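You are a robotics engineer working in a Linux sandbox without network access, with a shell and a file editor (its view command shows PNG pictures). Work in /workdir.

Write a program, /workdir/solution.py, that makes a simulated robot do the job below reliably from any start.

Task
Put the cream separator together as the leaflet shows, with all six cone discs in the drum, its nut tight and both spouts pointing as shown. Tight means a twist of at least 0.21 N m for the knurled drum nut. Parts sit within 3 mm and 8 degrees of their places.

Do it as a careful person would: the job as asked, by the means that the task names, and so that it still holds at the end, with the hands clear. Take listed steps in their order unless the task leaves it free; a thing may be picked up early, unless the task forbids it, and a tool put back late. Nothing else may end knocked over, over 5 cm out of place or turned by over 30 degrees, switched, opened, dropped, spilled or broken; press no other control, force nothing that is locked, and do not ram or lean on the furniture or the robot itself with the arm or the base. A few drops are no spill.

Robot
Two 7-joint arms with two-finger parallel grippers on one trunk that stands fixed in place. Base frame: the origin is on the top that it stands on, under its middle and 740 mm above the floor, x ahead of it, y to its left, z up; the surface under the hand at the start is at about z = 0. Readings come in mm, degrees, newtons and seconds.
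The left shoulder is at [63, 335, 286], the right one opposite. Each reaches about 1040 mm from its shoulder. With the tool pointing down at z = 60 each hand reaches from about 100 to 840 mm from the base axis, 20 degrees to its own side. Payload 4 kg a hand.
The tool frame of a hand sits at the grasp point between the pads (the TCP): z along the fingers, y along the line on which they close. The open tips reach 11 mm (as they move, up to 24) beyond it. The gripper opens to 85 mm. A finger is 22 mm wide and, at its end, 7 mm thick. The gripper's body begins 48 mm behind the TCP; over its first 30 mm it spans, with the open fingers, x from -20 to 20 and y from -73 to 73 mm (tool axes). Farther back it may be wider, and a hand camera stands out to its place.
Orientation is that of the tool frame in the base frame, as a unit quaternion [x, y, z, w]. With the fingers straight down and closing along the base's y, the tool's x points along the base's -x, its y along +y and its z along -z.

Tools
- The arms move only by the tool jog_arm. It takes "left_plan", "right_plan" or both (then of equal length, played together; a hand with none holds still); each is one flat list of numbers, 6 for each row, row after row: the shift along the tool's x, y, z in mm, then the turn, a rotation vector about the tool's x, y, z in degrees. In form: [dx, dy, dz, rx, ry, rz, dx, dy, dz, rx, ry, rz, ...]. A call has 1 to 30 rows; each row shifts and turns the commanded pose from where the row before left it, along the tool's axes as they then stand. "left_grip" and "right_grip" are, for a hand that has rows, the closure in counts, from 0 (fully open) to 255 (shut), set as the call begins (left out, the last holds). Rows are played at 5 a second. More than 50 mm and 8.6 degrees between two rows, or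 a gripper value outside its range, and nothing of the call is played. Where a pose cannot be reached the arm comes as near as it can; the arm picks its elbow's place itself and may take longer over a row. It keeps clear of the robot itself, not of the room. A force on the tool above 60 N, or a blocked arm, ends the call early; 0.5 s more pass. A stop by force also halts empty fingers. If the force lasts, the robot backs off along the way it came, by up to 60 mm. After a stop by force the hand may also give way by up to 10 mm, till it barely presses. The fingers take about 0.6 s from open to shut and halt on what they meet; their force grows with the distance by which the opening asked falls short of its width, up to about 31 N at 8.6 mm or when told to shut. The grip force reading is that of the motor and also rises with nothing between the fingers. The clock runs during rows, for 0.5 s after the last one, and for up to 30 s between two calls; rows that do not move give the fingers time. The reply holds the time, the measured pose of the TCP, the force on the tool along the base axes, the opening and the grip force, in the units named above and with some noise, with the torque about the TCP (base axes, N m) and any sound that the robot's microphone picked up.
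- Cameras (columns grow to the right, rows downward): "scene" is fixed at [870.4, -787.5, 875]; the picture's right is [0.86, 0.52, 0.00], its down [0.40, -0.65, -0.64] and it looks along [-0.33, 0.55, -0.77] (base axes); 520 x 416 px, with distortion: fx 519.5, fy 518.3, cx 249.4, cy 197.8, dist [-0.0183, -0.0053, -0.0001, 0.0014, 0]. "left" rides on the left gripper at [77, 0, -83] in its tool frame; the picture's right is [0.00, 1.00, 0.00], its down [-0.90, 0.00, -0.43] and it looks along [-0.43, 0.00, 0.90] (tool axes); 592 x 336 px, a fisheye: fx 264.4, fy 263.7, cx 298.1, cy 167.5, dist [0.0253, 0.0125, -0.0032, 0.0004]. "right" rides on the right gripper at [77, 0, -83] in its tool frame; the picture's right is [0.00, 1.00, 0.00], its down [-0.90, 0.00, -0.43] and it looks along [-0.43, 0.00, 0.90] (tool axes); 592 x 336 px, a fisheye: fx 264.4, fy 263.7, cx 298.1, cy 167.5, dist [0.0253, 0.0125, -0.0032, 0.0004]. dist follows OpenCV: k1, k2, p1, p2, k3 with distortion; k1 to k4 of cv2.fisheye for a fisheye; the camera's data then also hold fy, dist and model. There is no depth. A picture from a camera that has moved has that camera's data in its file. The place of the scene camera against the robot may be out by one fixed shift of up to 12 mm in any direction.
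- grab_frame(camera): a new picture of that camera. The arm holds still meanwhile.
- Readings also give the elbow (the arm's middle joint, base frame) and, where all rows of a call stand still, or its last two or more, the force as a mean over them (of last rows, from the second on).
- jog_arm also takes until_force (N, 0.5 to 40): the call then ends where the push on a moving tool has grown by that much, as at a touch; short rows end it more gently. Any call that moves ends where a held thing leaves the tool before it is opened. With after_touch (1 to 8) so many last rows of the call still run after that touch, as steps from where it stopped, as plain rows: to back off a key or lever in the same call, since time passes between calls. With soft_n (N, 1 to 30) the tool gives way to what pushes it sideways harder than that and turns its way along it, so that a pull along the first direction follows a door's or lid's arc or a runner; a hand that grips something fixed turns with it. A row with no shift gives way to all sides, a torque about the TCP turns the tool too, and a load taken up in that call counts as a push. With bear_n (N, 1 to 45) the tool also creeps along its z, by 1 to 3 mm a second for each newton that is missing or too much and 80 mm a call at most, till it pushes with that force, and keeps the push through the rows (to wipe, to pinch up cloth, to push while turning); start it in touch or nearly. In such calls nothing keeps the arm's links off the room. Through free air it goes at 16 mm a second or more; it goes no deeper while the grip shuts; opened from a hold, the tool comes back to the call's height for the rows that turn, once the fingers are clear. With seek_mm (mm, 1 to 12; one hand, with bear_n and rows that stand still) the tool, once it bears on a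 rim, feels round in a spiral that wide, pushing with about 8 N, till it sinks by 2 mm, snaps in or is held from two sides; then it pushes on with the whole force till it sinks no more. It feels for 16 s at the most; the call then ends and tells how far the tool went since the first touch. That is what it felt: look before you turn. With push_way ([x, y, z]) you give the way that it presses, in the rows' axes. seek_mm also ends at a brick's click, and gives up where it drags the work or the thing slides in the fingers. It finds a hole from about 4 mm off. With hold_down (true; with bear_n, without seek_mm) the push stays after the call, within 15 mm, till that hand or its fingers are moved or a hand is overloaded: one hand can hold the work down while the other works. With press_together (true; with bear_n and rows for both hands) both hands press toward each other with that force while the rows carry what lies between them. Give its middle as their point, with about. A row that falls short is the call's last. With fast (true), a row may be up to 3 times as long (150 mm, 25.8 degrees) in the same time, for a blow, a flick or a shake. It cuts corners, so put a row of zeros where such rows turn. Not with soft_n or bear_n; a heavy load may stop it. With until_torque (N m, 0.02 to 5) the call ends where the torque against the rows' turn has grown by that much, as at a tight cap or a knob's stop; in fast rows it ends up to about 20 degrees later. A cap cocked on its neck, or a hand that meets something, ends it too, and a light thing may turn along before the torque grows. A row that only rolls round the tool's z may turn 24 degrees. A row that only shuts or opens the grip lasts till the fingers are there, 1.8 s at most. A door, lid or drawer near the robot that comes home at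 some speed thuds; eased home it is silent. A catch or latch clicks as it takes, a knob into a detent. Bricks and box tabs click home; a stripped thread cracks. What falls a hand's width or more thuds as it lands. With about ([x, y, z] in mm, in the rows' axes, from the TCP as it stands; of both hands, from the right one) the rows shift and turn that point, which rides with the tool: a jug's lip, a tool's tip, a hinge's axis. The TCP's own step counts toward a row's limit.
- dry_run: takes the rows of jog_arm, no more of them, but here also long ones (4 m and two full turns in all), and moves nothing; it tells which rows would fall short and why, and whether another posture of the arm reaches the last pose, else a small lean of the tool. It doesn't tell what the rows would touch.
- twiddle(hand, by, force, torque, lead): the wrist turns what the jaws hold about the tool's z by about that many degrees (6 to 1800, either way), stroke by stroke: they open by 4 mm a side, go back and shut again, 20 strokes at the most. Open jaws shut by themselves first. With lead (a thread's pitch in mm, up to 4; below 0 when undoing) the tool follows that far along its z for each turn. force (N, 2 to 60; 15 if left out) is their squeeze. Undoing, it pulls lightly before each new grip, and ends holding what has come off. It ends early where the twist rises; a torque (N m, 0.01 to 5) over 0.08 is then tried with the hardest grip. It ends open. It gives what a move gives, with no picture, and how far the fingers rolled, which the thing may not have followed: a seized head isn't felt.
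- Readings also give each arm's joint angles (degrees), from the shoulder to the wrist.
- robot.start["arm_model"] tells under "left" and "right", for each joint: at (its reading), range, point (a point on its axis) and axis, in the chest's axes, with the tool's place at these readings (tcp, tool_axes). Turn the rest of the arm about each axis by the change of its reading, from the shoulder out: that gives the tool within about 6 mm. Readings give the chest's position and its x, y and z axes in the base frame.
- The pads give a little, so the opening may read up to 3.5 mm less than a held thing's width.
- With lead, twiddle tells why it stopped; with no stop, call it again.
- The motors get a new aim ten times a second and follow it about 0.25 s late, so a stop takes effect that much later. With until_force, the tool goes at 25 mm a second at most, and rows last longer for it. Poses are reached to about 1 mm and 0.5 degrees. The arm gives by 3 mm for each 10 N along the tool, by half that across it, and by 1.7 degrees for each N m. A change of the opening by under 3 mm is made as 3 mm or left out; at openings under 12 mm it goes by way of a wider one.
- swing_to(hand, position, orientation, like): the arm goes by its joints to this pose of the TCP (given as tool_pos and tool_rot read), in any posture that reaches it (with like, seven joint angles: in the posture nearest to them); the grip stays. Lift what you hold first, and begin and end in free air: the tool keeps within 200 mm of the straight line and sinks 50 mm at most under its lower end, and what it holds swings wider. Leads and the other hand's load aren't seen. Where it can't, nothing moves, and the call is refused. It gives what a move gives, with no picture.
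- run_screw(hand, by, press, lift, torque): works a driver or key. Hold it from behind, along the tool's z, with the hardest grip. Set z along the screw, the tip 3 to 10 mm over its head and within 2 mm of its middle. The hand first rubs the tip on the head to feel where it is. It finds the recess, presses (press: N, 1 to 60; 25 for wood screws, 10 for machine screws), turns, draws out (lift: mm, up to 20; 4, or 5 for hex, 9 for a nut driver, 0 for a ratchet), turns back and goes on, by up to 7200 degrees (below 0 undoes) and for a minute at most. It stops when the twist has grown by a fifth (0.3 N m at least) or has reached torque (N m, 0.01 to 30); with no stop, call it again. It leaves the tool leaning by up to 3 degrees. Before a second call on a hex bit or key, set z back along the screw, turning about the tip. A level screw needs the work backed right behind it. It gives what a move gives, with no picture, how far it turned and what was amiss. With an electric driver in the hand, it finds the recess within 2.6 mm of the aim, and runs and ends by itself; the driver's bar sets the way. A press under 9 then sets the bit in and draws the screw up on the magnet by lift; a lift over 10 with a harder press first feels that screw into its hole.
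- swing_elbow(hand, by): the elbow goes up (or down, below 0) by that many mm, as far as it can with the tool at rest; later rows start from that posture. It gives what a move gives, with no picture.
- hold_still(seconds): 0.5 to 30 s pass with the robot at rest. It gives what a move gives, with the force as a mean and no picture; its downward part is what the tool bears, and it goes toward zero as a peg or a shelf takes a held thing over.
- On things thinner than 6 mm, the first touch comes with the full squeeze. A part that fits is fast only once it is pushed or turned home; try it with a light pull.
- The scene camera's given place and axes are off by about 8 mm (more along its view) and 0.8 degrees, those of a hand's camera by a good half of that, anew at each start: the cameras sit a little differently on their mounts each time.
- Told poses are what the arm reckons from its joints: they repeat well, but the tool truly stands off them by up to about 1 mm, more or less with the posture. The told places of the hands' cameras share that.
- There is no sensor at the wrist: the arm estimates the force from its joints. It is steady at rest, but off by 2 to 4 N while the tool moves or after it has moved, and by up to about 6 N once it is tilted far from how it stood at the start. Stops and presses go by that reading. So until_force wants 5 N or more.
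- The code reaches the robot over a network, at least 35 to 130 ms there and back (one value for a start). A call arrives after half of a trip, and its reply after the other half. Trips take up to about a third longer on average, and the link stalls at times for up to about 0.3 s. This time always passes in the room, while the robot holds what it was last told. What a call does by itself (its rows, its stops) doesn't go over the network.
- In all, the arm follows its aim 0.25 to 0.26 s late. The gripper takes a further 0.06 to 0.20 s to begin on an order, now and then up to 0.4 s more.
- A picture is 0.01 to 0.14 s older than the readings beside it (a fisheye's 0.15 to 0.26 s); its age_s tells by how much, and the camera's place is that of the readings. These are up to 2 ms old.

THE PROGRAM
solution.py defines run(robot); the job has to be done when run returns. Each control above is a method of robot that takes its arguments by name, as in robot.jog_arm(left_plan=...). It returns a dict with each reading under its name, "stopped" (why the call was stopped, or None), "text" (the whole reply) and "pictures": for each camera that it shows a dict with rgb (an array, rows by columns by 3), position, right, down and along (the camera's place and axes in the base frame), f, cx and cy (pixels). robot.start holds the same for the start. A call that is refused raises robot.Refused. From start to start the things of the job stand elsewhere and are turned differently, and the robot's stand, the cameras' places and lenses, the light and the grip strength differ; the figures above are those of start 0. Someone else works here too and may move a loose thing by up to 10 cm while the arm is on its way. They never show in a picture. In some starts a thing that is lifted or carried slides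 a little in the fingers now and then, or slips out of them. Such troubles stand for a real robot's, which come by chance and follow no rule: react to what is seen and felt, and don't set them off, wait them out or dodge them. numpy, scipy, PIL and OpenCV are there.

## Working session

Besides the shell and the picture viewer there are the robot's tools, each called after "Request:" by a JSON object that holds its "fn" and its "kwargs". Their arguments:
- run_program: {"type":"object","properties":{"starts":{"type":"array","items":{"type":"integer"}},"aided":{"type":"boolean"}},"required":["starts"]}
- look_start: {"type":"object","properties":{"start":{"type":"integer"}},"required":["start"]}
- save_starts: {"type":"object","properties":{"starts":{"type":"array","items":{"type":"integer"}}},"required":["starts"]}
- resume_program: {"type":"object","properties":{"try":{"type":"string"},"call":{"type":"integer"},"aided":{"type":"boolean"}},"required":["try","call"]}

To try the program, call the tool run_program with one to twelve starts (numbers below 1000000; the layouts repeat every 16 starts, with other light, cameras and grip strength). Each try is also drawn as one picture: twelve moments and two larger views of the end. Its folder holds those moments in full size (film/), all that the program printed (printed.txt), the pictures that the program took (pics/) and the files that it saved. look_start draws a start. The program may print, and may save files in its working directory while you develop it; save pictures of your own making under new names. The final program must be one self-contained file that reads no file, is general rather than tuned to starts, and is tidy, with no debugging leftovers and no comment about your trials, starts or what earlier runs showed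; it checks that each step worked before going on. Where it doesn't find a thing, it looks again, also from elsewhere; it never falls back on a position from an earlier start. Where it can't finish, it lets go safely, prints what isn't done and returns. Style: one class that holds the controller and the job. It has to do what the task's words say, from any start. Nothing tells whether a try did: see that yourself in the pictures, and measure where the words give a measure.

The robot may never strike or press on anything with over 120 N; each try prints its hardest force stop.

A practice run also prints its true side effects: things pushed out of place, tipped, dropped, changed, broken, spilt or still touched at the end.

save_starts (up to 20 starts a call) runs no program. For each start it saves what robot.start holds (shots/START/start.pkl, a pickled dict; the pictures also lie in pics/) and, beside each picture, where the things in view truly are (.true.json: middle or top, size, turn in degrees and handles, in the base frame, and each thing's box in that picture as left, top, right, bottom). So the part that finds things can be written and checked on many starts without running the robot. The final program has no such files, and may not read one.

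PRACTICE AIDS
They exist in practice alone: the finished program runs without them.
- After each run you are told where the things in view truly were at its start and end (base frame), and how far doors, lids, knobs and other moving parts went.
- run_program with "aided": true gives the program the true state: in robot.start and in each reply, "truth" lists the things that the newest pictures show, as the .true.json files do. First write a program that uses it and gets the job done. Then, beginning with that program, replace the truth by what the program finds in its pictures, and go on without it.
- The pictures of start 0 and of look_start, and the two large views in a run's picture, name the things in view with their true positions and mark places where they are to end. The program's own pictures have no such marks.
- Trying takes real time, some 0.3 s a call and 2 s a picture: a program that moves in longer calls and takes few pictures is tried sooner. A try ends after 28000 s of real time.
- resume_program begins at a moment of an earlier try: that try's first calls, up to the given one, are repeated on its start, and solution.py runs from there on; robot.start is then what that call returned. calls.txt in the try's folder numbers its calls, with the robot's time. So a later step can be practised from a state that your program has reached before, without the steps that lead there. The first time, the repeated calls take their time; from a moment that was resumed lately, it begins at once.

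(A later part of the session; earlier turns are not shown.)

```bash
cd /workdir/dev; sed -n 420,880p p5_job.py
```

```text
            if slack(hand, tool) > 0:
                self.travel(tool, WIDEST)
                break
            tool = within_reach(hand, tool, 12)
        return self.look()

    def tour(self, stations):
        return [self.view_from(hand, shift(x, y, 300) @ pointing_down(yaw))
                for hand, x, y, yaw in stations]

    def sightings(self, views, kind):
        """Where the views may show a thing, with the scores, the likeliest first."""
        free = np.ones(MAP_SIZE, bool)
        if kind not in FIXTURES:
            taken = height_map(self.bodies(without=['leaflet']), 6)
            free = cv2.morphologyEx(taken, cv2.MORPH_CLOSE, np.ones((9, 9))) <= 12
            free &= height_map([(SHAPES['leaflet'], self.known('leaflet').pose)], 14) == 0
        free[:60] = False
        ground, others, fits = self.ground(), self.bodies(without=BOARDS), []
        for guess in candidates(layers_of(views, others), SHAPES[kind], attitudes(kind), free):
            guesses = [guess] if kind in FIXTURES else other_attitudes(views, kind, guess, others)
            fits.append(best_fit(views, kind, guesses, ground, others))
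            if fits[-1][1] > CLEAR:
                break
        return ranked(fits)

    def views_round(self, place, height, turns, aside=0):
        """Views of a place from this height, at several turns of the wrist."""
        over = shift(*place[:2], height)
        hand = max(HANDS, key=lambda hand: min(slack(hand, over @ pointing_down(0)), 10)
                   + SIDE[hand] * (place[1] - self.stand[1, 3]) / 100)
        tools = [over @ pointing_down(outward(hand, place) + turned) for turned in turns]
        return [self.view_from(hand, tool @ shift(aside, 0, 0)) for tool in tools]

    def close_views(self, place):
        """Three views of a place from close by, from different sides on which little covers it."""
        heights, points, options = self.obstacles(20), hand_points(85), []
        around, bodies = place + grid((15, 15), (15, 15), (0, 1)), self.bodies(without=BOARDS)
        leans = [0 * Z, *(lean * heading(way) for lean in (16, 32) for way in range(0, 360, 30))]
        for hand, lean, turned in itertools.product(HANDS, leans, range(-120, 121, 30)):
            level = shift(place) @ turn(lean) @ pointing_down(outward(hand, place) + turned)
            for back in range(130, 300, 20):
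                tool = level @ shift(0, 0, -back)
                if headroom(heights, tool, points) > 25:
                    if slack(hand, tool) > 0 and twist(hand, tool) < 150 - norm(lean):
                        eye = (tool @ MOUNT)[:3, 3]
                        merit = -60 * hidden(around, eye, bodies).mean() - norm(lean) / 3 - back / 4
                        options.append((merit, hand, tool, eye - place))
                    break
        views = []

        def worth(option):
            merit, hand, _, side = option
            apart = [angle_between(side, view.pose[:3, 3] - place) for view in views]
            return merit + min([32, *apart]) + 6 * (hand == self.hand)

        for _ in range(3):
            for _, hand, tool, _ in sorted(options, key=worth, reverse=True):
                if can_get_to(hand, tool, heights):
                    views.append(self.view_from(hand, tool))
                    break
        return views or self.views_round(place, 250, (-90, 0, 90))

    def spot(self, views, kind):
        """The pose of a thing if the views show it; doubtful sightings get a closer look."""
        for pose, score in self.sightings(views, kind):
            if DOUBTFUL < score < 0.55 and kind not in FIXTURES:
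                closer = self.views_round(pose[:3, 3], 150, (-45, 45))
                others = self.bodies(without=BOARDS)
                guesses = [pose, *other_attitudes(closer, kind, pose, others)]
                pose, score = best_fit(closer, kind, guesses, self.ground(), others)
            if score > SURE:
                return pose
        return None

    def search(self, views, kind):
        """Looks for a thing that stands: in the views, then in new ones from all over."""
        for views in itertools.chain([views], map(self.tour, TOURS)):
            pose = self.spot(views, kind)
            if pose is not None:
                return pose
        raise LookupError(f'the {kind} is nowhere to be seen')

    def leads(self, views, kind, done):
        """Places, other than those that are done, where the views may show a fallen part."""
        others, supports = self.bodies(without=BOARDS), [self.ground(), self.heap()]
        covers, free = [(SHAPES['stand'][1:], self.stand), *others[1:]], np.ones(MAP_SIZE, bool)
        free[:50] = free[-20:] = False
        layer, doubtful = layers_of(views, covers, self.tops()), []

        def is_new(pose):
            return all(norm((middle_of(kind, pose) - old)[:2]) > 12 for old in done)

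        guesses = candidates(layer, main_body(kind), fallen_attitudes(kind), free)
        for guess in filter(is_new, guesses):
            nearest = nearest_views(views, guess, 3)
            pose, score = fit_anyhow(nearest, kind, middle_of(kind, guess), 18, supports, others)
            if score > CLEAR and is_new(pose):
                yield middle_of(kind, pose)
            elif score > DOUBTFUL:
                doubtful.append((pose, score))
        yield from (middle_of(kind, pose) for pose, _ in ranked(doubtful)[:3] if is_new(pose))

    def examine(self, kind, place, extent, support):
        """Fits a part, in whatever attitude, to three close views of a place."""
        views, others = self.close_views(place), self.bodies(without=BOARDS)
        pose, score = fit_anyhow(views, kind, place, extent, [support, self.heap()], others)
        level = rests(SHAPES[kind], pose, self.ground())[:2][-1]
        if gap(SHAPES[kind], pose, level) < 3:
            pose = refine(views, SHAPES[kind], level, FLAT, others, (3, 2))[0]
        score *= blackness(views, kind, pose, others)
        return pose, score - 0.6 * max(showing_through(views, SHAPES[kind], pose, others) - 0.2, 0)

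    def likely_spots(self, step, place):
        """Where a lost part may be: on the machine, round the place of its loss, then all over."""
        seat, ground, done = raised(self.stand @ step.seat, step.proud), self.ground(), []
        level = apply(seat, skin_of(SHAPES[step.kind]))[:, 2].min()
        on_machine = middle_of(step.kind, seat), 36, np.full(MAP_SIZE, level)
        over_machine = norm((place - seat[:3, 3])[:2]) < 60
        if over_machine:
            yield on_machine
        for stations in (None, *TOURS):
            views = (self.tour(stations) if stations
                     else self.views_round(place, 250, (-120, 0, 120), 50))
            for lead in self.leads(views, step.kind, done):
                done.append(lead)
                yield lead, 10, ground
            if not (stations or over_machine):
                yield np.r_[place[:2], 25], 36, ground
                yield on_machine

    def hunt(self, step, place):
        """Looks for a part that may lie anyhow, till it shows clearly or there is nowhere left."""
        pose, score = None, 0
        for spot in self.likely_spots(step, place):
            pose, score = best_of((pose, score), self.examine(step.kind, *spot))
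            if score > CLEAR:
                break
        if score < SURE:
            raise LookupError(f'the {step.kind} is nowhere to be seen')
        return pose

    def retrieve(self, step):
        """Finds a lost part. One that fell onto its seat counts as let go there."""
        pose = self.hunt(step, self.lost.place)
        if self.lost.release and misfit(step, inverse(self.stand) @ pose) < step.proud + 10:
            self.released = self.lost.release
        else:
            self.things.insert(0, SimpleNamespace(kind=step.kind, pose=pose, fallen=True))
        self.lost = None

    def calibrate_hand(self, known):
        """Views the stand at three turns of the wrist, which tells how the camera is mounted.

        It also tells how far the tool is off its readings, along the axes on which the stand's
        place is known already.
        """
        foot = self.stand[:3, 3] * (1, 1, 0)
        middle, views = outward(self.hand, foot), []
        over = shift(foot - 25 * heading(middle) + 195 * Z)
        for turned in (-120, 0, 120):
            self.travel(over @ pointing_down(middle + turned))
            views.append(self.look())
        guess = nudged(views, SHAPES['stand'], self.stand, (), grid((10, 1), (10, 1), (6, 2)))
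        mount, stand = calibrate(views, guess, self.mount[self.hand])
        score = min(refine([view], SHAPES['stand'], stand, [0.01] * 6, (), [2])[1]
                    for view in views)
        if score < DOUBTFUL:
            self.park()
            raise RuntimeError('the stand is not where it was')
        offset = np.clip(foot - stand[:3, 3], -6, 6) * known
        self.mount[self.hand], self.offset[self.hand] = mount, offset
        self.stand = shift(offset) @ stand
        return score

    def survey(self):
        """Finds the stand, calibrates both hands on it, then finds all the rest."""
        self.stand, self.things, self.offset = None, [], dict.fromkeys(HANDS, np.zeros(3))
        for self.hand in HANDS:
            self.unfold()
        views = self.tour(TOURS[0])

        def corrected():
            return [placed(view, shift(self.offset[view.hand]) @ view.tool, self.mount[view.hand])
                    for view in views]

        for hand in HANDS:
            self.mount[hand] = mount_from_pads([view for view in views if view.hand == hand])
        self.stand = self.search(corrected(), 'stand')
        for hand, known in zip(HANDS, (Z, X + Y + Z)):
            self.use(hand)
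            self.calibrate_hand(known)
        views = corrected()
        for kind in FIXTURES[1:] + LOOSE_PARTS:
            pose = self.search(views, kind)
            for name, offset in ON_RACK if kind == 'full rack' else [(kind, np.eye(4))]:
                self.remember(name, pose @ offset)

    def locate(self, thing):
        """Measures a part from close by; tells how far it is from where it was thought to be."""
        views, shape, others = [self.look()], SHAPES[thing.kind], self.bodies(thing, BOARDS)
        turns = np.outer(range(-12, 13, 3) if thing.kind == 'crank' else [0], Z)
        offsets = grid(*[(5 if thing.fallen else 12, 1)] * 2, (0, 1))
        guess = nudged(views, shape, thing.pose, others, offsets, turns)
        if thing.fallen:
            pose, score = rated(views, shape, guess, FLAT, others)
        else:
            pose, score = best_fit(views, thing.kind, [guess], self.ground(), others)
            if 'spout' in thing.kind and score > SURE:
                pose, score = aimed(views, thing.kind, pose, others)
        if score < (DOUBTFUL if thing.fallen else SURE):
            self.mislay(thing)
            raise RuntimeError(f'the {thing.kind} is no longer where it was')
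        before, thing.pose = thing.pose, pose
        return gap(shape, before, pose)

    def mislay(self, thing):
        self.forget(thing)
        self.lose(thing.pose)

    def sight_machine(self, view, others):
        """Measures the stand, which is loose, and tells how well it shows: 0 if it does not."""
        whole = merged((shape, inverse(self.stand) @ pose) for shape, pose in self.machine())
        on_table, yaws = raised(self.stand, -self.stand[2, 3]), np.outer(range(-9, 10, 3), Z)

        def fitted(guess, across, up, yaw, reaches=(3, 2, 2)):
            spread = (across, across, up, 0.02, 0.02, yaw)
            return refine([view], whole, guess, spread, others, reaches)

        pose, score = fitted(on_table, 1, 0.3, 0.5, (3, 2))
        if lean_of(view.tool) > STEEPEST:
            # Seen from the side, it also shows by how much the arm mistakes its own height.
            guess = nudged([view], whole, on_table, others, grid((4, 1), (4, 1), (5, 1)), toll=TOLL)
            moved, shown = fitted(guess, 1.5, 2, 0.5)
            if shown > score + 0.05:
                pose, score = moved, shown
        for extents, good in (([16], 0.42), ([110, 16], 0.33)):
            if score < good:
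                guess = on_table
                for extent in extents:
                    offsets = grid(*[(extent, 1 + extent // 100)] * 2, (0, 1))
                    guess = nudged([view], whole, guess, others, offsets, yaws)
                moved, shown = fitted(guess, 2, 0.3, 4)
                if shown > max(score, 0.4):
                    pose, score = moved, shown
        if score < DOUBTFUL:
            return 0
        self.stand = pose
        if norm(self.drift()) > 5:
            self.axis = pose[:3, 3]
        elif not any(part.kind in STACKED for part in self.fitted):
            self.axis = self.axis + 0.4 * self.drift()
        return score

    def find_machine(self):
        """Measures the stand with the hand that is empty."""
        self.park()
        with self.other_hand():
            for turned in (0, -70, 70):
                if self.sight_machine(self.view_of_stand(turned), []) > 0.4:
                    return self.park()
            self.park()
        raise RuntimeError('the stand is not where it was')

    def view_of_stand(self, turned):
        yaw = outward(self.hand, self.stand[:3, 3]) + turned
        return self.view_from(self.hand, shift(self.stand[:3, 3]) @ pointing_down(yaw))

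    def sight_load(self, view, swivel):
        """Measures how the part sits between the fingers, and tells how well it shows."""
        kind, others = self.load.kind, self.bodies(without=BOARDS)
        pads = view.tool @ shift(0, 0, tip_reach(self.load.grip.width) - 5)
        shape, before = SHAPES[kind], view.tool @ self.load.held
        spread, axes, pinch = (2, 1, 1, 1, swivel, min(swivel, 1)), pads[:3, :3].T, pads[:3, 3]
        pose, score = refine([view], shape, before, spread, others, (4, 2, 2), pads)
        tilted = grid((2, 1), (1, 1), (2, 1)), grid((9, 3), (2 * swivel, 3), (6, 3))
        slid = grid((14, 1), (0, 1), (14, 1)), grid((0, 1), (8 * swivel, 4), (0, 1))
        bar = score + (0.06 if score > SURE else 0.03)
        for offsets, turns in [] if score > CLEAR else [tilted] if score > SURE else [tilted, slid]:
            guess = nudged([view], shape, before, others, offsets @ axes, turns @ axes, pinch, TOLL)
            fit = refine([view], shape, guess, spread, others, (3, 2, 2), pads)
            worth = fit[1] - TOLL * norm(apply(fit[0] @ inverse(before), pinch) - pinch)
            if worth > bar:
                (pose, score), bar = fit, worth
        if score < 0.28:
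            self.load.unseen += 1
            self.load.gone |= kind == 'sealing ring'
            raise RuntimeError(f'the {kind} does not show between the fingers')
        if 'spout' in kind:
            turned, shown = aimed([view], kind, pose, others)
            pose = turned if shown > SURE else pose
        self.load.held = inverse(view.tool) @ pose
        return score

    def sight_offered(self, thing, views):
        """Measures a part that is held out, in views of both hands."""
        shape, (offering, taking) = SHAPES[thing.kind], views
        others = [*self.machine(), *offering.hand_bodies, *taking.hand_bodies]
        guess = nudged(views, shape, thing.pose, others, grid(*[(4.5, 1.5)] * 3))
        pose, score = refine(views, shape, guess, (3, 3, 3, 4, 4, 4), others, (4, 3, 2))
        if score < DOUBTFUL:
            raise RuntimeError(f'the {thing.kind} does not show to the other hand')
        thing.pose = pose
        return score

    def sight_seated(self, step, height=0):
        """Measures a part that was let go at its seat; in doubt, looks from elsewhere too."""
        shape, spread, views = SHAPES[step.kind], (1, 1, 2, 2, 2, 4), []
        for turned in (None, -50, 50):
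            at_hand = turned is None and norm((self.tool() - self.stand)[:2, 3]) < 150
            views.append(self.look() if at_hand else self.view_of_stand(turned or 0))
            self.sight_machine(views[-1], [(shape, raised(self.stand @ step.seat, height))])
            seat, others = raised(self.stand @ step.seat, height), self.machine()
            if step.kind == 'sealing ring':
                seat = darkest(views, seat, others)
            pose, score = refine(views, shape, seat, spread, others, (4, 3, 2), seat)
            if score < 0.48:
                offsets = grid((3, 1), (3, 1), (7, 1)) + (6 - height / 2) * Z
                tilts = grid((8, 2), (8, 2), (0, 1))
                guess = nudged(views, shape, seat, others, offsets, tilts, toll=TOLL)
                askew, shown = refine(views, shape, guess, spread, others, (3, 2, 2), guess)
                if shown - TOLL * norm((askew - seat)[:3, 3]) > score:
                    pose, score = askew, shown
            if 'spout' in step.kind and score > 0.4:
                pose, score = aimed(views, step.kind, pose, others)
            score *= blackness(views, step.kind, pose, others)
            off = misfit(step, inverse(self.stand) @ raised(pose, -height))
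            if score > 0.4 and (off < step.leeway + height / 2 or len(views) > 1):
                return pose
        self.lose(self.stand, self.released)
        raise RuntimeError(f'the {step.kind} does not show in its place')

    # ------------------------------------------------------------------ picking up

    def way_in(self, step):
        return self.stand[:3, :3] @ step.way

    def seat_for(self, step, held, yaw, before=0):
        """The tool's pose that puts a part held like this on its seat, or so far before it."""
        tool = self.stand @ step.seat @ inverse(held)
        if step.round:
            tool = turn(Z * (yaw - bearing(tool[:3, 0])), self.stand[:3, 3]) @ tool
        return shift(-self.way_in(step) * before) @ tool

    def yaw_at_stand(self, hand, step, grip, held, heights):
        """The wrist's yaw that suits a part held like this best at the stand, and its merit."""
        middle, points, options = outward(hand, self.stand[:3, 3]), hand_points(grip.width), []
        if not grip.to_seat:
            return NO_WAY, middle
        top = max(apply(pose, skin_of(shape))[:, 2].max() for shape, pose in self.machine()[-2:])
        over = max(step.entry, (top - step.seat[2, 3]) * -step.way[2]) + 22
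        for turned in range(-135, 136, 15) if step.round else [0]:
            poses = [self.seat_for(step, held, middle + turned, before) for before in (0, over)]
            spare = min(min(slack(hand, pose), headroom(heights, pose, points), 10)
                        for pose in poses)
            options.append((spare - abs(turned) / 60 if spare >= 0 else NO_WAY, middle + turned))
        return max(options)

    def judge(self, step, thing=None):
        """A function that tells how well a grasp of a part suits a hand at the stand."""
        heights, merits = height_map(self.bodies(thing)[len(self.machine()):], 6), {}

        def merit_at_stand(hand, grip, grasp):
            held = inverse(grasp)
            key = (hand, grip.to_seat, *(held[:, 2:] if step.round else held).round(2).ravel())
            if key not in merits:
                merits[key] = self.yaw_at_stand(hand, step, grip, held, heights)[0]
            return merits[key]

        return merit_at_stand

    def plans(self, step, thing):
        """Each hand, grasp and opening of the fingers with which a part can be picked up."""
        posts = [(SHAPES[other.kind], other.pose) for other in self.things if other.kind in POSTS
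                 and norm((other.pose - thing.pose)[:2, 3]) > 8]
        around = self.bodies(thing, POSTS) + posts
        maps = [height_map(around, margin) for margin in (2, 6, 12)]
        skin = apply(thing.pose, skin_of(SHAPES[thing.kind]))
        merit_at_stand = self.judge(step, thing)
        options = [*grasps(step), *(rescue_grasps(step.kind, thing.pose) if thing.fallen else ())]
        for hand, play, (grip, grasp, way, awkward) in itertools.product(HANDS, (18, 9), options):
            tool, up, wide = thing.pose @ grasp, thing.pose[:3, :3] @ way, opened(grip, play)
            if (up[2] < 0.2 or lean_of(tool) > STEEPEST or slack(hand, tool) < 0
                    or lean_of(tool) > 35 and twist(hand, tool) > 110):
                continue
            points = np.vstack([hand_points(wide), hand_points(grip.width)])
            depth = (skin @ up).max() - (apply(tool, points) @ up).min()
            above = shift(up * max(depth + 22, 32)) @ tool
            ease = min(min(slack(hand, pose), arm_room(maps[0], hand, pose) / 2)
                       for pose in (tool, above))
            room = sum(headroom(heights, tool, points) + grip.press > 0.5
                       and headroom(heights, above, points) > 0.5 for heights in maps)
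            if ease < 0 or not room:
                continue
            yaw, at_stand = bearing(tool[:3, 0]), merit_at_stand(hand, grip, grasp)
            repeats = sum(old.hand == hand and abs(wrap(old.yaw - yaw)) < 25 for old in self.tried)
            merit = (at_stand + min(ease, 10) + 8 * room + play / 2 - 0.7 * awkward - 3 * repeats
                     - abs(wrap(yaw - outward(hand, tool[:3, 3]))) / 40 + 0.5 * (hand == self.hand))
            yield SimpleNamespace(merit=merit, hand=hand, grip=grip, grasp=grasp, wide=wide,
                                  yaw=yaw, direct=at_stand > NO_WAY, back=inverse(tool) @ above)

    def plan(self, step, thing):
        """The best of the plans; for a fallen part, one that lets the other hand take over."""
        plans = sorted(self.plans(step, thing), key=lambda plan: -plan.merit)
        heights, sorts = height_map(self.bodies(), 16), {}
        for plan in plans:
            sort = (plan.hand, plan.grip.width, plan.grip.tips, *(4 * plan.grasp[2, :3]).round())
            above = thing.pose @ plan.grasp @ plan.back
            if sort not in sorts and can_get_to(plan.hand, above, heights):
                sorts[sort] = plan
                if (plan.direct or plan.grip in step.grips
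                        or self.meeting(step, plan.hand, plan.grip, inverse(plan.grasp))):
                    return plan
        return next(iter(sorts.values() or ([] if thing.fallen else plans)), None)

    def meeting(self, step, giver, held_by, held):
        """A plan for the other hand to take a part that is held so, with the part's pose for it."""
        hand, skin, plans = OTHER[giver], skin_of(SHAPES[step.kind])[::3], []
        merit_at_stand, heights = self.judge(step), height_map(self.bodies(), 30)
        for play, (grip, grasp, _, awkward) in itertools.product((18, 9), grasps(step)):
            wide = opened(grip, play)
            if wide > grip.width + 8 and angle_between((held @ grasp)[:3, 2], Z) > 70:
                merit = merit_at_stand(hand, grip, grasp) + play - 0.7 * awkward
                plans.append(SimpleNamespace(merit=merit, hand=hand, grip=grip, grasp=grasp,
                                             wide=wide, back=shift(0, 0, -60)))
        found = []
        for plan in sorted(plans, key=lambda plan: -plan.merit):
            if len(found) > 8 or found and plan.merit < found[0].merit - 30:
                break
            if not (fouls(plan.wide, apply(inverse(plan.grasp), skin))
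                    or hands_clash(held @ plan.grasp, held_by.width, (plan.wide, plan.grip.width))):
                tools = {giver: inverse(held), hand: plan.grasp}
                poses = [(pose, ease) for pose, ease in meeting_poses(step.kind, tools)
                         if all(headroom(heights, pose @ tool, hand_points(85)) > 30
                                for tool in tools.values())]
                if poses:
                    plan.pose, ease = best_of(*poses)
                    plan.merit += ease
                    found.append(plan)
        return max(found, key=lambda plan: plan.merit, default=None)

    def ways_to_drag(self, thing):
        """Fingertips' poses on a part and ways from there, with how crowded it is at the end."""
        shape, points = SHAPES[thing.kind], hand_points(0)
        middle = middle_of(thing.kind, thing.pose)
        skin, top = apply(thing.pose, skin_of(shape)[::3]), height_map([(shape, thing.pose)], 4)
        bare, near, far = (height_map(self.bodies(thing), margin) for margin in (0, 4, 40))
        lowest = min(headroom(bare, np.eye(4), skin), 0) - 3
        for hand, direction, lean in itertools.product(HANDS, range(0, 360, 20), (0, 15, 30)):
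            way = heading(direction)
            attitude = turn(np.cross(Z, way) * lean) @ pointing_down(outward(hand, middle))
            tool = shift(middle) @ attitude
            tool = raised(tool, -headroom(top, tool, points))
            if all(slack(hand, step @ tool) > 0 and headroom(near, step @ tool, points) > -2
                   and headroom(bare, step, skin) > lowest
                   for step in (shift(way * length) for length in range(0, DRAG + 1, 10))):
                outlying = norm((middle + DRAG * way - (500, -100, 0)) * (1, 0.3, 0)) / 8
                yield far[cells_of(skin + DRAG * way)].mean() + outlying + lean / 5, hand, tool, way

    def drag(self, thing):
        """Draws a part that no hand can take toward the open table."""
```

```bash
cd /workdir/dev; sed -n 880,1323p p5_job.py
```

```text
        """Draws a part that no hand can take toward the open table."""
        levels = apply(thing.pose, skin_of(SHAPES[thing.kind]))[:, 2]
        heights = height_map(self.bodies(), 16)
        for _, hand, tool, way in sorted(self.ways_to_drag(thing), key=lambda option: option[0]):
            if levels.min() < 40 and can_get_to(hand, raised(tool, 12), heights):
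                self.use(hand)
                self.travel(raised(tool, 12), 0)
                self.push(raised(tool, -np.ptp(levels)), -Z, 6)
                stroke = [shift(way * length) @ self.tool() for length in range(0, DRAG + 1, 5)]
                self.bear_down(4, rows_along(stroke))
                self.move(raised(self.tool(), levels.max() + 50 - self.tool()[2, 3]), step=25)
                return

    def approach(self, step):
        """Brings a hand before the part and measures it; gives the part and the plan for it."""
        thing = self.known(step.kind)
        for _ in range(3):
            plan = self.plan(step, thing)
            if plan is None:
                if thing.fallen:
                    self.drag(thing)
                self.mislay(thing)
                break
            self.tried.append(plan)
            self.use(plan.hand)
            self.travel(thing.pose @ plan.grasp @ plan.back, plan.wide)
            if self.locate(thing) < 5:
                return thing, plan
        raise RuntimeError(f'no hand can take the {step.kind} as it lies')

    def close_on(self, thing, plan):
        """Moves the open fingers round a part and shuts them; gives the load that this makes."""
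        tool = thing.pose @ plan.grasp
        above = tool @ plan.back
        self.move(above, step=20)
        if self.push(tool, unit((tool - above)[:3, 3]), 10) > 4:
            self.move(above, step=20)
            raise RuntimeError(f'the fingers met something on their way to the {thing.kind}')
        self.settle(tool)
        if thing.kind == 'sealing ring':
            self.pinch_lightly(55.6)
        else:
            self.set_fingers(0)
        if not self.holds(plan.grip):
            self.set_fingers(plan.wide)
            self.move(above, step=20)
            raise RuntimeError(f'the fingers did not close on the {thing.kind}')
        return SimpleNamespace(
            kind=thing.kind, grip=plan.grip, back=plan.back, held=inverse(self.tool()) @ thing.pose,
            source=thing, places=[], gone=False, blind=False, unseen=0, offers=0, leniency=0)

    def pick(self, step):
        thing, plan = self.approach(step)
        self.load, by_rescue = self.close_on(thing, plan), plan.grip not in step.grips
        self.forget(thing)
        if step.kind == 'sealing ring':
            self.lift_ring(step)
        way = unit(self.tool()[:3, :3] @ plan.back[:3, 3]) if thing.fallen and not by_rescue else Z
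        if not self.move(shift(32 * way) @ self.tool(), step=16) or not self.carries():
            raise RuntimeError(f'the {step.kind} did not come up')
        if by_rescue:
            self.sight_load(self.look(), 4)

    def pinch_lightly(self, opening):
        """Closes on soft rubber again and again, till the motor only just feels it."""
        for _ in range(14):
            forces = []
            for _ in range(3):
                self.set_fingers(opening)
                forces.append(self.state[f'{self.hand}_finger_force'])
            if 0.25 < np.mean(forces) < 0.8:
                return
            opening += 0.33 * np.sign(np.mean(forces) - 0.5)
            self.set_fingers(opening + 5)

    def lift_ring(self, step):
        """Lifts the ring a little; if it has slid down the pads, it is put back for a new grip."""
        low, shape = self.tool(), SHAPES[step.kind]
        self.move(raised(low, 16))
        view, others = self.look(), self.bodies(without=BOARDS)
        wanted = view.tool @ self.load.held
        guess = nudged([view], shape, raised(wanted, -8), others, grid((3, 1), (3, 1), (9, 1)))
        pose, score = refine([view], shape, guess, (2, 2, 2, 2, 2, 0.1), others, (3, 2, 2))
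        sunk = (wanted - pose)[2, 3]
        if score > 0.35 and sunk < 3.5 and tilt_of(inverse(wanted) @ pose) < 8:
            return
        self.move(raised(low, np.clip(sunk + 4, 0, 16)), step=8, rest=1)
        self.things.insert(0, self.load.source)
        self.let_go()
        self.move(raised(low, 35))
        raise RuntimeError('the sealing ring slid in the fingers')

    # ------------------------------------------------------------------ changing the grip

    def regrip(self, step):
        """Gives up a grip that is of no use at the stand: to the other hand or to the table."""
        load, plan = self.load, None
        if load.grip not in step.grips and load.offers < 3:
            load.offers += 1
            plan = self.meeting(step, self.hand, load.grip, load.held)
        if plan:
            self.hand_over(plan)
        else:
            self.set_down(step)

    def hand_over(self, plan):
        """Holds the load out; lets go only once the other hand has it."""
        self.travel(plan.pose @ inverse(self.load.held))
        self.sight_load(self.look(), 4)
        load, offering = self.load, self.tool()
        thing = SimpleNamespace(kind=load.kind, pose=offering @ load.held)
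        with self.other_hand():
            self.use(self.hand)
            self.travel(stood_back(self.hand, thing.pose @ plan.grasp), plan.wide)
            self.move(thing.pose @ plan.grasp @ plan.back, step=25, rest=1)
            taking = self.look()
        self.sight_offered(thing, [self.look(), taking])
        load.held = inverse(offering) @ thing.pose
        with self.other_hand():
            taken = self.close_on(thing, plan)
        self.let_go()
        self.hand, self.load = plan.hand, taken
        self.clear_other_hand()
        self.sight_load(self.look(), 4)

    def clear_other_hand(self):
        with self.other_hand():
            if not self.is_parked():
                tool = self.tool()
                self.move(tool @ shift(0, 0, -65), stood_back(self.hand, tool), step=20)
                self.park()

    def clear_places(self, kind, rest, margin):
        """For each bare place on the table, the nearest to the stand first, a part's poses."""
        skin, heights = apply(rest, skin_of(SHAPES[kind])[::5]), height_map(self.bodies(), margin)
        places = grid((175, 25), (500, 25), (0, 1)) + (475, -75, 0)
        for place in sorted(places, key=lambda p: norm(p - self.stand[:3, 3] + 60 * X)):
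            poses = [shift(place) @ turn(Z * yaw) for yaw in range(0, 360, 20)]
            poses = [pose @ rest for pose in poses
                     if not heights[cells_of(apply(pose, skin))].any()]
            if poses and all(norm(place[:2] - old) > 70 for old in self.load.places):
                yield poses

    def place_for_load(self, step, for_good):
        """A pose for the load on the bare table, if possible one from which it can be put on."""
        hand, held, heights = self.hand, self.load.held, height_map(self.bodies(), 8)
        points = hand_points(opened(self.load.grip))

        def ease(pose):
            tool = pose @ inverse(held)
            poses = tool, tool @ self.load.back
            room = min(*(headroom(heights, pose, points) + 1 for pose in poses),
                       arm_room(heights, hand, tool))
            return (min(*(slack(hand, pose) for pose in (*poses, raised(tool, 60))), 100 * room, 10)
                    - twist(hand, tool) * (1 + lean_of(tool) / 10) / 60)

        def leads_to_seat(pose):
            plan = self.plan(step, SimpleNamespace(kind=step.kind, pose=pose, fallen=False))
            return plan and plan.direct

        for rest, meant in ways_to_leave(self.load):
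            places = itertools.chain.from_iterable(
                itertools.islice(self.clear_places(step.kind, rest, margin), 120)
                for margin in ((30, 14) if meant else (45, 25)))
            poses = (pose for pose in (max(poses, key=ease) for poses in places) if ease(pose) > 0)
            for pose in itertools.islice(poses, 40):
                if for_good or not meant or leads_to_seat(pose):
                    return pose
        raise LookupError(f'there is no room to put the {step.kind} down')

    def set_down(self, step, for_good=False):
        """Puts the load on the table; one that may have toppled there has to be looked for."""
        pose, load = self.place_for_load(step, for_good), self.load
        load.places.append(pose[:2, 3])
        self.travel(raised(pose @ inverse(load.held), 20))
        self.push(raised(pose @ inverse(load.held), -8), -Z, 6)
        self.let_go()
        self.remember(step.kind, pose)
        self.things.insert(0, self.things.pop())
        self.move(self.tool() @ load.back, step=20, rest=1)
        if (is_tipped(pose) or load.unseen > 1) and not for_good:
            self.mislay(self.things[0])
            self.move(raised(self.tool(), 70))

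    def let_go(self):
        self.set_fingers(opened(self.load.grip))
        self.load = None

    # ------------------------------------------------------------------ putting on

    def line_up(self, step, aside):
        """Brings the load just before its guide; gives the tool's pose with the load seated.

        aside: an offset across the way in, along the camera's view and square to it.
        """
        heights = height_map(self.bodies()[len(self.machine()):], 4)
        merit, yaw = self.yaw_at_stand(self.hand, step, self.load.grip, self.load.held, heights)
        if merit == NO_WAY:
            self.regrip(step)
            raise RuntimeError(f'the {step.kind} needed another grip')

        def ready(before=step.entry + 7):
            tool = self.seat_for(step, self.load.held, yaw, before)
            square = unit(np.cross(self.way_in(step), (tool @ MOUNT)[:3, 2]))
            return shift(aside[0] * np.cross(square, self.way_in(step)) + aside[1] * square) @ tool

        if np.abs(ready() - self.tool()).max() > 6:
            self.travel(shift(-self.way_in(step) * 8) @ ready())
        for _ in range(4):
            before, view = ready(), self.look()
            self.sight_load(view, self.load.grip.swivel)
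            shown = self.sight_machine(view, [(SHAPES[step.kind], view.tool @ self.load.held)])
            if not (shown or self.load.blind):
                self.find_machine()
                self.load.blind = True
                raise RuntimeError(f'the stand did not show past the {step.kind}')
            self.settle(ready())
            if gap([KNUCKLE], before, ready()) < 2.5:
                break
        return ready(0)

    def put_on(self, step):
        """Lines the load up and slides it home, again if it catches; then lets go of it."""
        way = self.way_in(step)
        for aside in SECOND_AIMS * (2 if step.kind == 'tap' else 1):
            seated = self.line_up(step, aside)
            goal = shift(-way * (step.drop or -1.5)) @ seated
            short = self.push(goal, way, 5 if step.kind == 'crank' else 7)
            if not self.carries():
                raise RuntimeError(f'the {step.kind} left the fingers')
            if step.kind == 'crank' and 4 < short < 12:
                short = self.push(shift(way * short) @ self.tool(), way, 5)
            if step.kind == 'drum bottom' and 7 < short < 14:
                short = self.find_socket(goal)
            if short < step.proud + 5:
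                if step.kind in STACKED:
                    to_axis = -unit(self.drift()) * min(norm(self.drift()), 2)
                    self.settle(shift(to_axis + (short + 0.5) * Z) @ goal)
                self.released = SimpleNamespace(load=self.load, hand=self.hand, tool=self.tool())
                self.let_go()
                self.move(self.drawn_back(step, self.tool()), step=25, rest=1)
                return
            self.move(shift(-way * (step.entry + 7)) @ seated, step=10, rest=1)
        raise RuntimeError(f'the {step.kind} does not go home')

    def drawn_back(self, step, tool):
        """The tool's pose with the open fingers clear of a part that they have put on."""
        return tool @ shift(0, 0, -45) if step.kind == 'crank' else raised(tool, 45)

    def find_socket(self, goal):
        """Turns the drum bottom on the spindle till its square socket drops over it."""
        axis, start = self.stand[:3, 3], self.tool()
        sense = max((1, -1), key=lambda s: slack(self.hand, turn(Z * s * 90, axis) @ start))
        for _ in range(10):
            tool = self.tool()
            self.bear_down(5, rows_along([turn(Z * sense * 2 * k, axis) @ tool for k in range(6)]))
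            if (self.tool() - goal)[2, 3] < 8:
                break
        return self.push(raised(self.tool(), (goal - self.tool())[2, 3]), -Z, 7)

    def tighten(self, step):
        """Takes the nut squarely, runs it down in long strokes and tightens it to the torque."""
        grip, square, *_ = next(grasps(step))
        wide, advance = grip.width + 12, NUT_PITCH * NUT_STROKE / 360

        def hold(hand, height, turned=NUT_STROKE / 2):
            yaw = outward(hand, self.stand[:3, 3]) + turned
            return self.seat_for(step, inverse(square), yaw, height + 2)

        self.use(self.handiest({hand: hold(hand, 45) for hand in HANDS}))
        self.travel(hold(self.hand, 45), wide)
        proud = min((self.sight_seated(step, step.proud) - step.seat)[2, 3], step.proud)
        self.move(hold(self.hand, 45), hold(self.hand, proud), step=15, rest=1, opening=wide)
        for height in np.arange(proud, 0.3, -advance):
            self.settle(hold(self.hand, height))
            self.set_fingers(0)
            turning = self.bear_down(4, rolls(NUT_STROKE), until_torque=0.5)
            self.set_fingers(wide)
            if not turning:
                break
            self.play(rolls(-NUT_STROKE))
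        stops = 0
        for _ in range(5):
            self.settle(hold(self.hand, 0, 40))
            self.state = self.robot.twiddle(hand=self.hand, by=360, lead=NUT_PITCH,
                                            torque=NUT_TORQUE)
            stops += 'rose to the torque' in (self.state['stopped'] or '')
            if stops == 2:
                self.move(raised(self.tool(), 45), rest=1)
                return
        raise RuntimeError('the drum nut does not come tight')

    def stand_upright(self, step, pose):
        """Rights the tap, which has play in its socket: the fingers close along its lean."""
        grip, square, *_ = next(grasps(step))
        proud, wide = max((pose - self.stand @ step.seat)[2, 3], 0), grip.width + 34

        def hold(hand, height):
            middle = outward(hand, self.stand[:3, 3])
            turned = wrap(2 * (bearing(pose[:3, 2]) + 90 - middle)) / 2
            return self.seat_for(step, inverse(square), middle + turned, height)

        self.use(self.handiest({hand: hold(hand, 45) for hand in HANDS}))
        self.travel(hold(self.hand, proud + 45), wide)
        self.push(hold(self.hand, proud), -Z, 7)
        self.settle(hold(self.hand, proud))
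        if proud > 3:
            self.set_fingers(0)
            self.push(hold(self.hand, -1), -Z, 7)
        self.play([np.zeros(6)] * 8, grip.width + 2.5)
        self.set_fingers(wide)
        self.move(hold(self.hand, 45), step=25, rest=1)

    def centre_ring(self, step, pose):
        """Pushes the ring flush with the drum bottom's rim, with the side of the shut fingers.

        They rise as they push, which lifts a ring that hangs over the rim.
        """
        seat = (self.stand @ step.seat)[:3, 3]
        off = (pose[:3, 3] - seat) * (1, 1, 0)
        clear = norm(off) + 6

        def beside(hand, distance, height):
            middle = outward(hand, seat)
            yaw = middle + wrap(2 * (bearing(off) - middle)) / 2
            tips = seat + (DRUM_RADIUS + 11 + distance) * unit(off) + height * Z
            return shift(tips + tip_reach(0) * Z) @ pointing_down(yaw)

        self.use(self.handiest({hand: beside(hand, clear, -5) for hand in HANDS}))
        self.travel(beside(self.hand, clear, 40), 0)
        self.push(beside(self.hand, clear, -17), -Z, 7)
        self.push(beside(self.hand, -2, -3), -unit(off), 7)
        self.move(beside(self.hand, clear, -3), beside(self.hand, clear, 40), step=20)
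        self.park()

    def correct(self, step, pose):
        """Presses down a disc, which was dropped into place, or takes any other part off again."""
        load, tool, way = self.released.load, self.released.tool, self.way_in(step)
        point, opening = Z * load.grip.tips, opened(load.grip)
        tool = shift(apply(pose, point) - apply(tool @ load.held, point)) @ tool
        self.use(self.released.hand)
        if gap([KNUCKLE], self.tool(), self.drawn_back(step, tool)) > 30:
            self.travel(self.drawn_back(step, tool))
        narrow = load.grip.width - 8
        self.move(self.drawn_back(step, tool), opening=narrow if step.drop else opening)
        self.push(tool, tool[:3, 2], 7)
        if not step.drop:
            self.set_fingers(0)
        if step.drop or not self.holds(load.grip):
            self.set_fingers(opening)
            self.move(self.drawn_back(step, self.tool()), step=25, rest=1)
            return
        load.held, load.gone, load.unseen = inverse(self.tool()) @ pose, False, 0
        self.load, self.released = load, None
        self.move(shift(-way * (step.entry + 7)) @ self.tool(), step=10, rest=1)

    # ------------------------------------------------------------------ the steps

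    def fit(self, step):
        """Does one step of the leaflet, or what is left of it, and checks it."""
        if self.lost:
            self.retrieve(step)
        if not self.released:
            if not self.load:
                self.pick(step)
            self.put_on(step)
        if step.proud:
            self.tighten(step)
        if step.kind == 'tap':
            self.state = self.robot.hold_still(seconds=TAP_ROCKS)
        pose = self.sight_seated(step)
        off = misfit(step, inverse(self.stand) @ pose)
        if off > step.leeway + self.released.load.leniency:
            self.released.load.leniency += 0.1 if step.kind in ('sealing ring', 'tap') else 0.3
            if step.kind == 'tap':
                self.stand_upright(step, pose)
            elif step.kind == 'sealing ring':
                self.centre_ring(step, pose)
            elif not step.proud:
                self.correct(step, pose)
            raise RuntimeError(f'the {step.kind} was not quite in its place')
        if off > step.leeway:
            print(f'The {step.kind} seems to sit {off:.1f} mm off its place.')
        self.released, self.tried = None, []
        turned = bearing((inverse(self.stand @ step.seat) @ pose)[:3, 0])
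        self.fitted.append(SimpleNamespace(kind=step.kind, seat=step.seat @ turn(Z * turned)))

    def recover(self, attempt):
        """After a mishap: opens fingers that lost their load, or doubts how a part lies."""
        step, load, tool = self.current_step(), self.load, self.tool()
        thing = None if load or self.released or self.lost else self.known(step.kind)
        self.clear_other_hand()
        if load and not self.carries():
            seated = self.seat_for(step, load.held, bearing(tool[:3, 0]))
            release = SimpleNamespace(load=load, hand=self.hand, tool=seated)
            can_seat = load.grip.to_seat and slack(self.hand, seated) > 0
            self.lose(tool @ load.held, release if can_seat else None)
            self.let_go()
            self.move(within_reach(self.hand, self.drawn_back(step, tool), 12), step=25, rest=1)
        elif load and load.unseen > 2:
            self.set_down(step)
        elif thing and self.tried and attempt % (2 if thing.fallen else 4) == 0:
            self.mislay(thing)
        self.use(self.hand)

    def persist(self, action, tries):
        """Does something, and begins it anew after each mishap."""
        for attempt in range(tries):
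            try:
                if attempt:
                    self.recover(attempt)
                return action()
            except (RuntimeError, ValueError, self.robot.Refused) as trouble:
                print(f'Trying again: {trouble}.')
        raise LookupError('this step failed too often')

    def withdraw(self):
        """Puts down what is still held, and takes both hands away from the machine."""
        self.clear_other_hand()
        if self.load:
            self.set_down(self.current_step(), for_good=True)
        self.park()

    def assemble(self):
        for step in LEAFLET[len(self.fitted):]:
            tries = 20 if step.kind == 'sealing ring' else 14
            self.persist(functools.partial(self.fit, step), tries)

    def run(self):
        try:
            self.persist(self.survey, 3)
            self.assemble()
        except LookupError as trouble:
            print(f'Giving up: {trouble}.')
        try:
            self.persist(self.withdraw, 3)
        except LookupError as trouble:
            print(f'The hands are not clear: {trouble}.')
        undone = [step.kind for step in LEAFLET[len(self.fitted):]]
        print(f'Not fitted: {", ".join(undone)}.' if undone else 'The separator is put together.')


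def run(robot):
    Assembler(robot).run()
```

```bash
cd /workdir/dev; cat p1_geom.py p2_shapes.py
```

```text
"""Assembles the cream separator from its loose parts, in the leaflet's order.

Every part is described as a few solids. The hand cameras find a part by matching the outline
of those solids to the edges in their pictures: on the table, in the hand and in its place.
Lengths are in mm, angles in degrees, poses are 4 x 4 matrices in the base frame.
"""
import contextlib
import functools
import itertools
from types import SimpleNamespace

import cv2
import numpy as np
from scipy.spatial.transform import Rotation

X, Y, Z = np.eye(3)


# ---------------------------------------------------------------------------------- geometry

def dot(a, b):
    return np.einsum('...i,...i->...', a, b)


def norm(v):
    return np.sqrt(dot(v, v))


def unit(v):
    return v / (norm(v)[..., None] + 1e-12)


def wrap(angle):
    return (angle + 180) % 360 - 180


def heading(angle):
    return np.array([np.cos(np.radians(angle)), np.sin(np.radians(angle)), 0.0])


def bearing(v):
    return np.degrees(np.arctan2(v[1], v[0]))


def angle_between(a, b):
    return np.degrees(np.arctan2(norm(np.cross(a, b)), np.dot(a, b)))


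def shift(*offset):
    pose = np.eye(4)
    pose[:3, 3] = np.ravel(offset)
    return pose


def turn(vector, about=(0, 0, 0)):
    """The turn by a rotation vector about a point."""
    pose = np.eye(4)
    pose[:3, :3] = Rotation.from_rotvec(np.array(vector, float), degrees=True).as_matrix()
    pose[:3, 3] = about - pose[:3, :3] @ about
    return pose


def rotation_vector(pose):
    return Rotation.from_matrix(pose[:3, :3]).as_rotvec(degrees=True)


def swing(a, b):
    """The rotation vector of the shortest turn that takes direction a to direction b."""
    normal = np.cross(a, b)
    if norm(normal) < 1e-9:
        normal = np.cross(a, X if abs(a[0]) < 0.9 else Y)
    return unit(normal) * angle_between(a, b)


def inverse(pose):
    return np.linalg.inv(pose)


def apply(pose, points):
    return np.asarray(points, float) @ pose[:3, :3].T + pose[:3, 3]


def tilt_of(pose):
    return angle_between(pose[:3, 2], Z)


def grid(*ranges):
    """All offsets within these (extent, step) ranges along x, y and z."""
    axes = [np.arange(-(extent // step), extent // step + 1) * step for extent, step in ranges]
    return np.stack(np.meshgrid(*axes), -1).reshape(-1, 3).astype(float)


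def pointing_down(yaw):
    """The tool's attitude with the fingers down and the camera on the side of that bearing."""
    return turn(Z * yaw) @ turn(X * 180)


# ---------------------------------------------------------------------------------- solids

def changed(record, **fields):
    return SimpleNamespace(**{**vars(record), **fields})


def solid(paint, profile, core=(0, 0), at=(0, 0, 0), axis=Z):
    """A closed profile of (radius, height) points, swept round an axis or round a rectangle."""
    profile, core = np.array(profile, float), np.array(core, float)
    pose = shift(at) @ turn(swing(Z, unit(np.array(axis, float))))
    radius = profile[:, 0].max()
    per_quarter = int(np.clip(radius / 2, 2 if core.any() else 4, 16))
    spine, outward = [], []
    for quarter in range(4):
        corner, after = (core * np.sign(heading(90 * q + 45)[:2]) for q in (quarter, quarter + 1))
        straight = int(np.ceil(norm(after - corner) / 4))
        for k in range(per_quarter):
            spine.append(corner)
            outward.append(heading(90 * (quarter + k / per_quarter)))
        for k in range(straight + bool(straight)):
            spine.append(corner + (after - corner) * k / straight)
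            outward.append(heading(90 * (quarter + 1)))
    spine, outward = np.pad(spine, ((0, 0), (0, 1))), np.array(outward)

    def sweep(radius_height):
        r, z = np.array(radius_height).T[:, :, None, None]
        return r * outward + z * Z

    sides = np.roll(profile, -1, axis=0) - profile
    normals = unit(sides)[:, ::-1] * (1, -1)
    before = np.roll(normals, 1, axis=0)
    sharp = ((normals * before).sum(1) < 0.9) & (profile[:, 0] > 0)
    skin = [(start + side * (k + 0.5) / n, normal)
            for start, side, normal in zip(profile, sides, normals)
            for n in [int(np.ceil(norm(side) / 3.5))] for k in range(n)
            if start[0] + abs(side[0]) > 0]
    skin_points, skin_normals = np.array(skin).transpose(1, 0, 2)

    lid = grid((core[0], 3), (core[1], 3), (0, 1)) + Z * profile[:, 1].max()
    cloud = [(spine + sweep(points)).reshape(-1, 3) for points in (skin_points, profile)]
    low = profile[:, 1].min() - 1
    section = np.zeros((int(4 * (np.ptp(profile[:, 1]) + 2)) + 1, int(4 * radius) + 6), np.uint8)
    cv2.fillPoly(section, [np.round((profile - (0, low)) * 4).astype(np.int32)], 1)
    section = cv2.erode(section, np.ones((5, 5), np.uint8), borderType=cv2.BORDER_REPLICATE)
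    return SimpleNamespace(
        paint=paint, pose=pose, profile=profile, core=core, low=low, section=section.astype(bool),
        middle=apply(pose, Z * (low + 1 + np.ptp(profile[:, 1]) / 2)),
        size=np.hypot(radius + np.hypot(*core), np.ptp(profile[:, 1]) / 2),
        creases=spine + sweep(profile[sharp]), along=np.cross(Z, outward),
        faces=np.array([sweep(before[sharp]), sweep(normals[sharp])]),
        evenly=np.arange(len(spine)) % np.clip(radius // profile[sharp, :1], 1, 4) == 0,
        skin=spine + sweep(skin_points), normals=sweep(skin_normals),
        uphill=sweep(skin_normals[:, ::-1] * (-1, 1)),
        cloud=np.vstack([*cloud, lid] if core.any() else cloud))


def rod(paint, radius, low, high, **where):
    return solid(paint, [(0, low), (radius, low), (radius, high), (0, high)], **where)


def block(paint, half_x, half_y, low, high, rounding=0.8, **where):
    return rod(paint, rounding, low, high, core=(half_x - rounding, half_y - rounding), **where)


def inside(piece, points):
    """Which points, in the solid's own frame, lie within it."""
    across = np.maximum(np.abs(points[..., :2]) - piece.core, 0)
    rows = np.clip((points[..., 2] - piece.low) * 4 + 0.5, 0, len(piece.section) - 1)
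    columns = np.minimum(np.hypot(across[..., 0], across[..., 1]) * 4 + 0.5,
                         piece.section.shape[1] - 1)
    return piece.section[rows.astype(int), columns.astype(int)]


def hidden(points, eye, bodies):
    """Which points lie behind one of the bodies, each a shape and its pose, seen from the eye."""
    covered = np.zeros(len(points), bool)
    rays = unit(eye - points)
    for shape, pose in bodies:
        for piece in shape:
            offset = apply(pose, piece.middle) - points
            abreast = dot(offset, rays)
            half_chord = np.sqrt((piece.size ** 2 - dot(offset, offset) + abreast ** 2).clip(0))
            near = np.flatnonzero((half_chord > 0) & (abreast + half_chord > 1) & ~covered)
            if len(near):
                steps = np.linspace(np.maximum(abreast - half_chord, 1)[near],
                                    (abreast + half_chord)[near], int(piece.size) + 8).T
                march = points[near, None] + steps[..., None] * rays[near, None]
                covered[near] = inside(piece, apply(inverse(pose @ piece.pose), march)).any(1)
    return covered


def outline(shape, pose, eye, others=()):
    """Points and directions of the creases and silhouettes that the eye sees of a shape."""
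    points, directions = [], []
    for piece in shape:
        frame = pose @ piece.pose
        local = apply(inverse(frame), eye)
        sight = local - piece.creases
        facing = (dot(sight, piece.faces) > 0).any(0) & piece.evenly
        found = [piece.creases[facing]]
        along = [np.broadcast_to(piece.along, piece.creases.shape)[facing]]
        side = dot(local - piece.skin, piece.normals)
        ring, k = np.nonzero(side * np.roll(side, -1, axis=1) < 0)
        after = (k + 1) % side.shape[1]
        share = (side[ring, k] / (side[ring, k] - side[ring, after]))[:, None]
        found.append(piece.skin[ring, k] * (1 - share) + piece.skin[ring, after] * share)
        along.append(piece.uphill[ring, k])
        points.append(apply(frame, np.vstack(found)))
        directions.append(np.vstack(along) @ frame[:3, :3].T)
    points, directions = np.vstack(points), np.vstack(directions)
    seen = ~hidden(points, eye, [(shape, pose), *others])
    return points[seen], directions[seen]


def merged(bodies):
    """Several bodies as one shape."""
    return [changed(piece, pose=pose @ piece.pose, middle=apply(pose, piece.middle))
            for shape, pose in bodies for piece in shape]


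def skin_of(shape):
    return np.vstack([apply(piece.pose, piece.cloud) for piece in shape])


def gap(shape, pose, other):
    """The farthest that a point of a shape lies apart between two poses."""
    points = skin_of(shape)[::20]
    return norm(apply(pose, points) - apply(other, points)).max()


def raised(pose, height):
    return shift(Z * height) @ pose


def surface(piece, pose, count):
    """About so many points on a solid's surface, with their normals."""
    frame = pose @ piece.pose
    points, normals = piece.skin.reshape(-1, 3), piece.normals.reshape(-1, 3)
    chosen = np.random.default_rng(0).permutation(len(points))[:count]
    return apply(frame, points[chosen]), normals[chosen] @ frame[:3, :3].T


# ---------------------------------------------------------------------------------- the parts

def cup(paint, height, floor=()):
    """The wall that both spouts and the float chamber share: a skirt below and a lip on top."""
    return solid(paint, [(40.3, 0), (43.7, 0), (43.7, height - 6), (39.7, height - 6),
                         (39.7, height - 1), (39.2, height - 0.4), (36.2, height - 0.4),
                         (36.2, height - 10), (40.3, height - 10), *floor])


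def pipe(paint, height):
    return rod(paint, 7.9, 0, 59.5, at=(42, 0, height), axis=(1, 0, -0.18))


SHAPES = {
    'stand': [block('red', 59.5, 74.8, 2.5, 10, rounding=24),
              solid('red', [(0, 10), (44.7, 10), (35.5, 22), (33.5, 28), (32.5, 38), (32.5, 93.6),
                            (46, 93.6), (46, 99.6), (39.6, 99.6), (39.6, 104.4), (37.5, 106.5),
                            (0, 106.5)]),
              rod('pale', 9.1, 106.5, 111.7), block('pale', 3.8, 3.8, 111.7, 123.3),
              rod('red', 16, 28, 50, at=(0, 0, 74.4), axis=X),
              block('pale', 4.3, 4.3, 50, 81.8, at=(0, 0, 74.4), axis=X)],
    'crank': [block('red', 10.5, 10.5, 0, 24.7, rounding=1.3),
              block('red', 25.6, 6.8, 17, 24.8, at=(36.2, 0, 0)),
              solid('black', [(0, 24.8), (6.6, 24.8), (10.7, 31.5), (10.7, 63.8), (6.7, 69),
                              (0, 69)], at=(54, 0, 0))],
    'drum bottom': [solid('pale', [(0, 0), (15, 0), (15, 8), (29, 8), (29, 16), (11, 18),
                                   (11, 31.5), (8, 31.5), (8, 79.7), (6, 83), (0, 83)])],
    'sealing ring': [solid('black', [(24, 0), (29, 0), (29, 4), (24, 4)])],
    'cone disc': [solid('pale', [(22, 0), (24, 0), (24, 1.8), (12.6, 16), (8.6, 16), (8.6, 13.5),
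                                  (11, 13.5)])],
    'drum hood': [solid('pale', [(26, 0), (29.1, 0), (29.1, 28.8), (15.6, 45.3), (15.6, 49.2),
                                  (8.6, 49.2), (8.6, 45), (12, 45), (26, 27)])],
    'drum nut': [solid('yellow', [(8.3, 0), (14.1, 0), (14.1, 12), (8.3, 12)])],
    'skim milk spout': [cup('blue', 68), pipe('blue', 43.6)],
    'cream spout': [cup('yellow', 42, [(40.3, 14), (17.9, 27), (17.9, 25), (40.3, 12)]),
                    pipe('yellow', 20)],
    'float chamber': [cup('pale', 42, [(40.3, 11.7), (26.9, 11.7), (26.9, 16.7), (23, 16.7),
                                        (23, 11.7), (0, 11.7), (0, 9), (40.3, 9)])],
    'float': [solid('red', [(0, 0), (19, 0), (22, 2.6), (22, 10.8), (5.7, 12.4), (5.7, 27),
                            (4.5, 28), (0, 28)])],
    'milk tank': [solid('pale', [(40.3, 0), (43.6, 0), (43.6, 8.6), (66.5, 43.5), (70.3, 53),
                                  (74, 85), (70.6, 85), (67.2, 54), (63.5, 44.5), (42.1, 11.7),
                                  (0, 11.7), (0, 9), (40.3, 9)]),
                  solid('pale', [(5.8, 11.7), (10, 11.7), (10, 29), (5.8, 29)])],
    'tap': [solid('black', [(0, 74.7), (7, 74.7), (10.8, 77.7), (10.8, 90.8), (8.8, 92.8),
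                            (0, 92.8)]),
            rod('pale', 4.7, 0, 74.7)],
    'plinth': [rod('wood', 26.2, -12, 0)],
    'holder': [rod('wood', 14.2, 0, 22)],
    'peg': [solid('wood', [(0, -11), (14, -11), (14, 0), (7.5, 0), (7.5, 23), (0, 23)])],
    'rack': [block('wood', 160, 125, 0, 10, rounding=12)],
    'tray': [block('wood', 165, 155, 0, 10, rounding=12)],
    'leaflet': [block('pale', 160, 210, -1, 0, at=(-93, 0, 131), axis=(131, 0, 93))],
}
ON_RACK = [('rack', np.eye(4)),
           *((kind, shift(-40, 0, 22)) for kind in ('plinth', 'sealing ring')),
           *((kind, shift(-120, 85, 10)) for kind in ('holder', 'tap')),
           *((kind, shift(x, y, 21)) for x in (40, 120) for y in (85, 0, -85)
             for kind in ('peg', 'cone disc'))]
SHAPES['full rack'] = merged((SHAPES[kind], pose) for kind, pose in ON_RACK)
BOARDS, POSTS = ('rack', 'tray'), ('plinth', 'holder', 'peg')
FIXTURES = ('stand', 'full rack', 'tray', 'leaflet')


def tip_reach(opening):
    """How far the fingertips stand beyond the tool's centre point at this opening."""
    return np.sqrt(57.15 ** 2 - (opening / 2 - 5) ** 2) - 32.5


PAD = block('black', 11, 3.35, -36.4, 0, rounding=0.3)
KNUCKLE = block('black', 20, 18, -70, -27)


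def fingers(tool, opening, piece=PAD):
    """Both pads, or both knuckles, as bodies."""
    aside = opening / 2 + piece.core[1] + piece.profile[1, 0] + (0.3 if piece is PAD else 2)
    return [([piece], tool @ shift(0, side * aside, tip_reach(opening))) for side in (-1, 1)]
```

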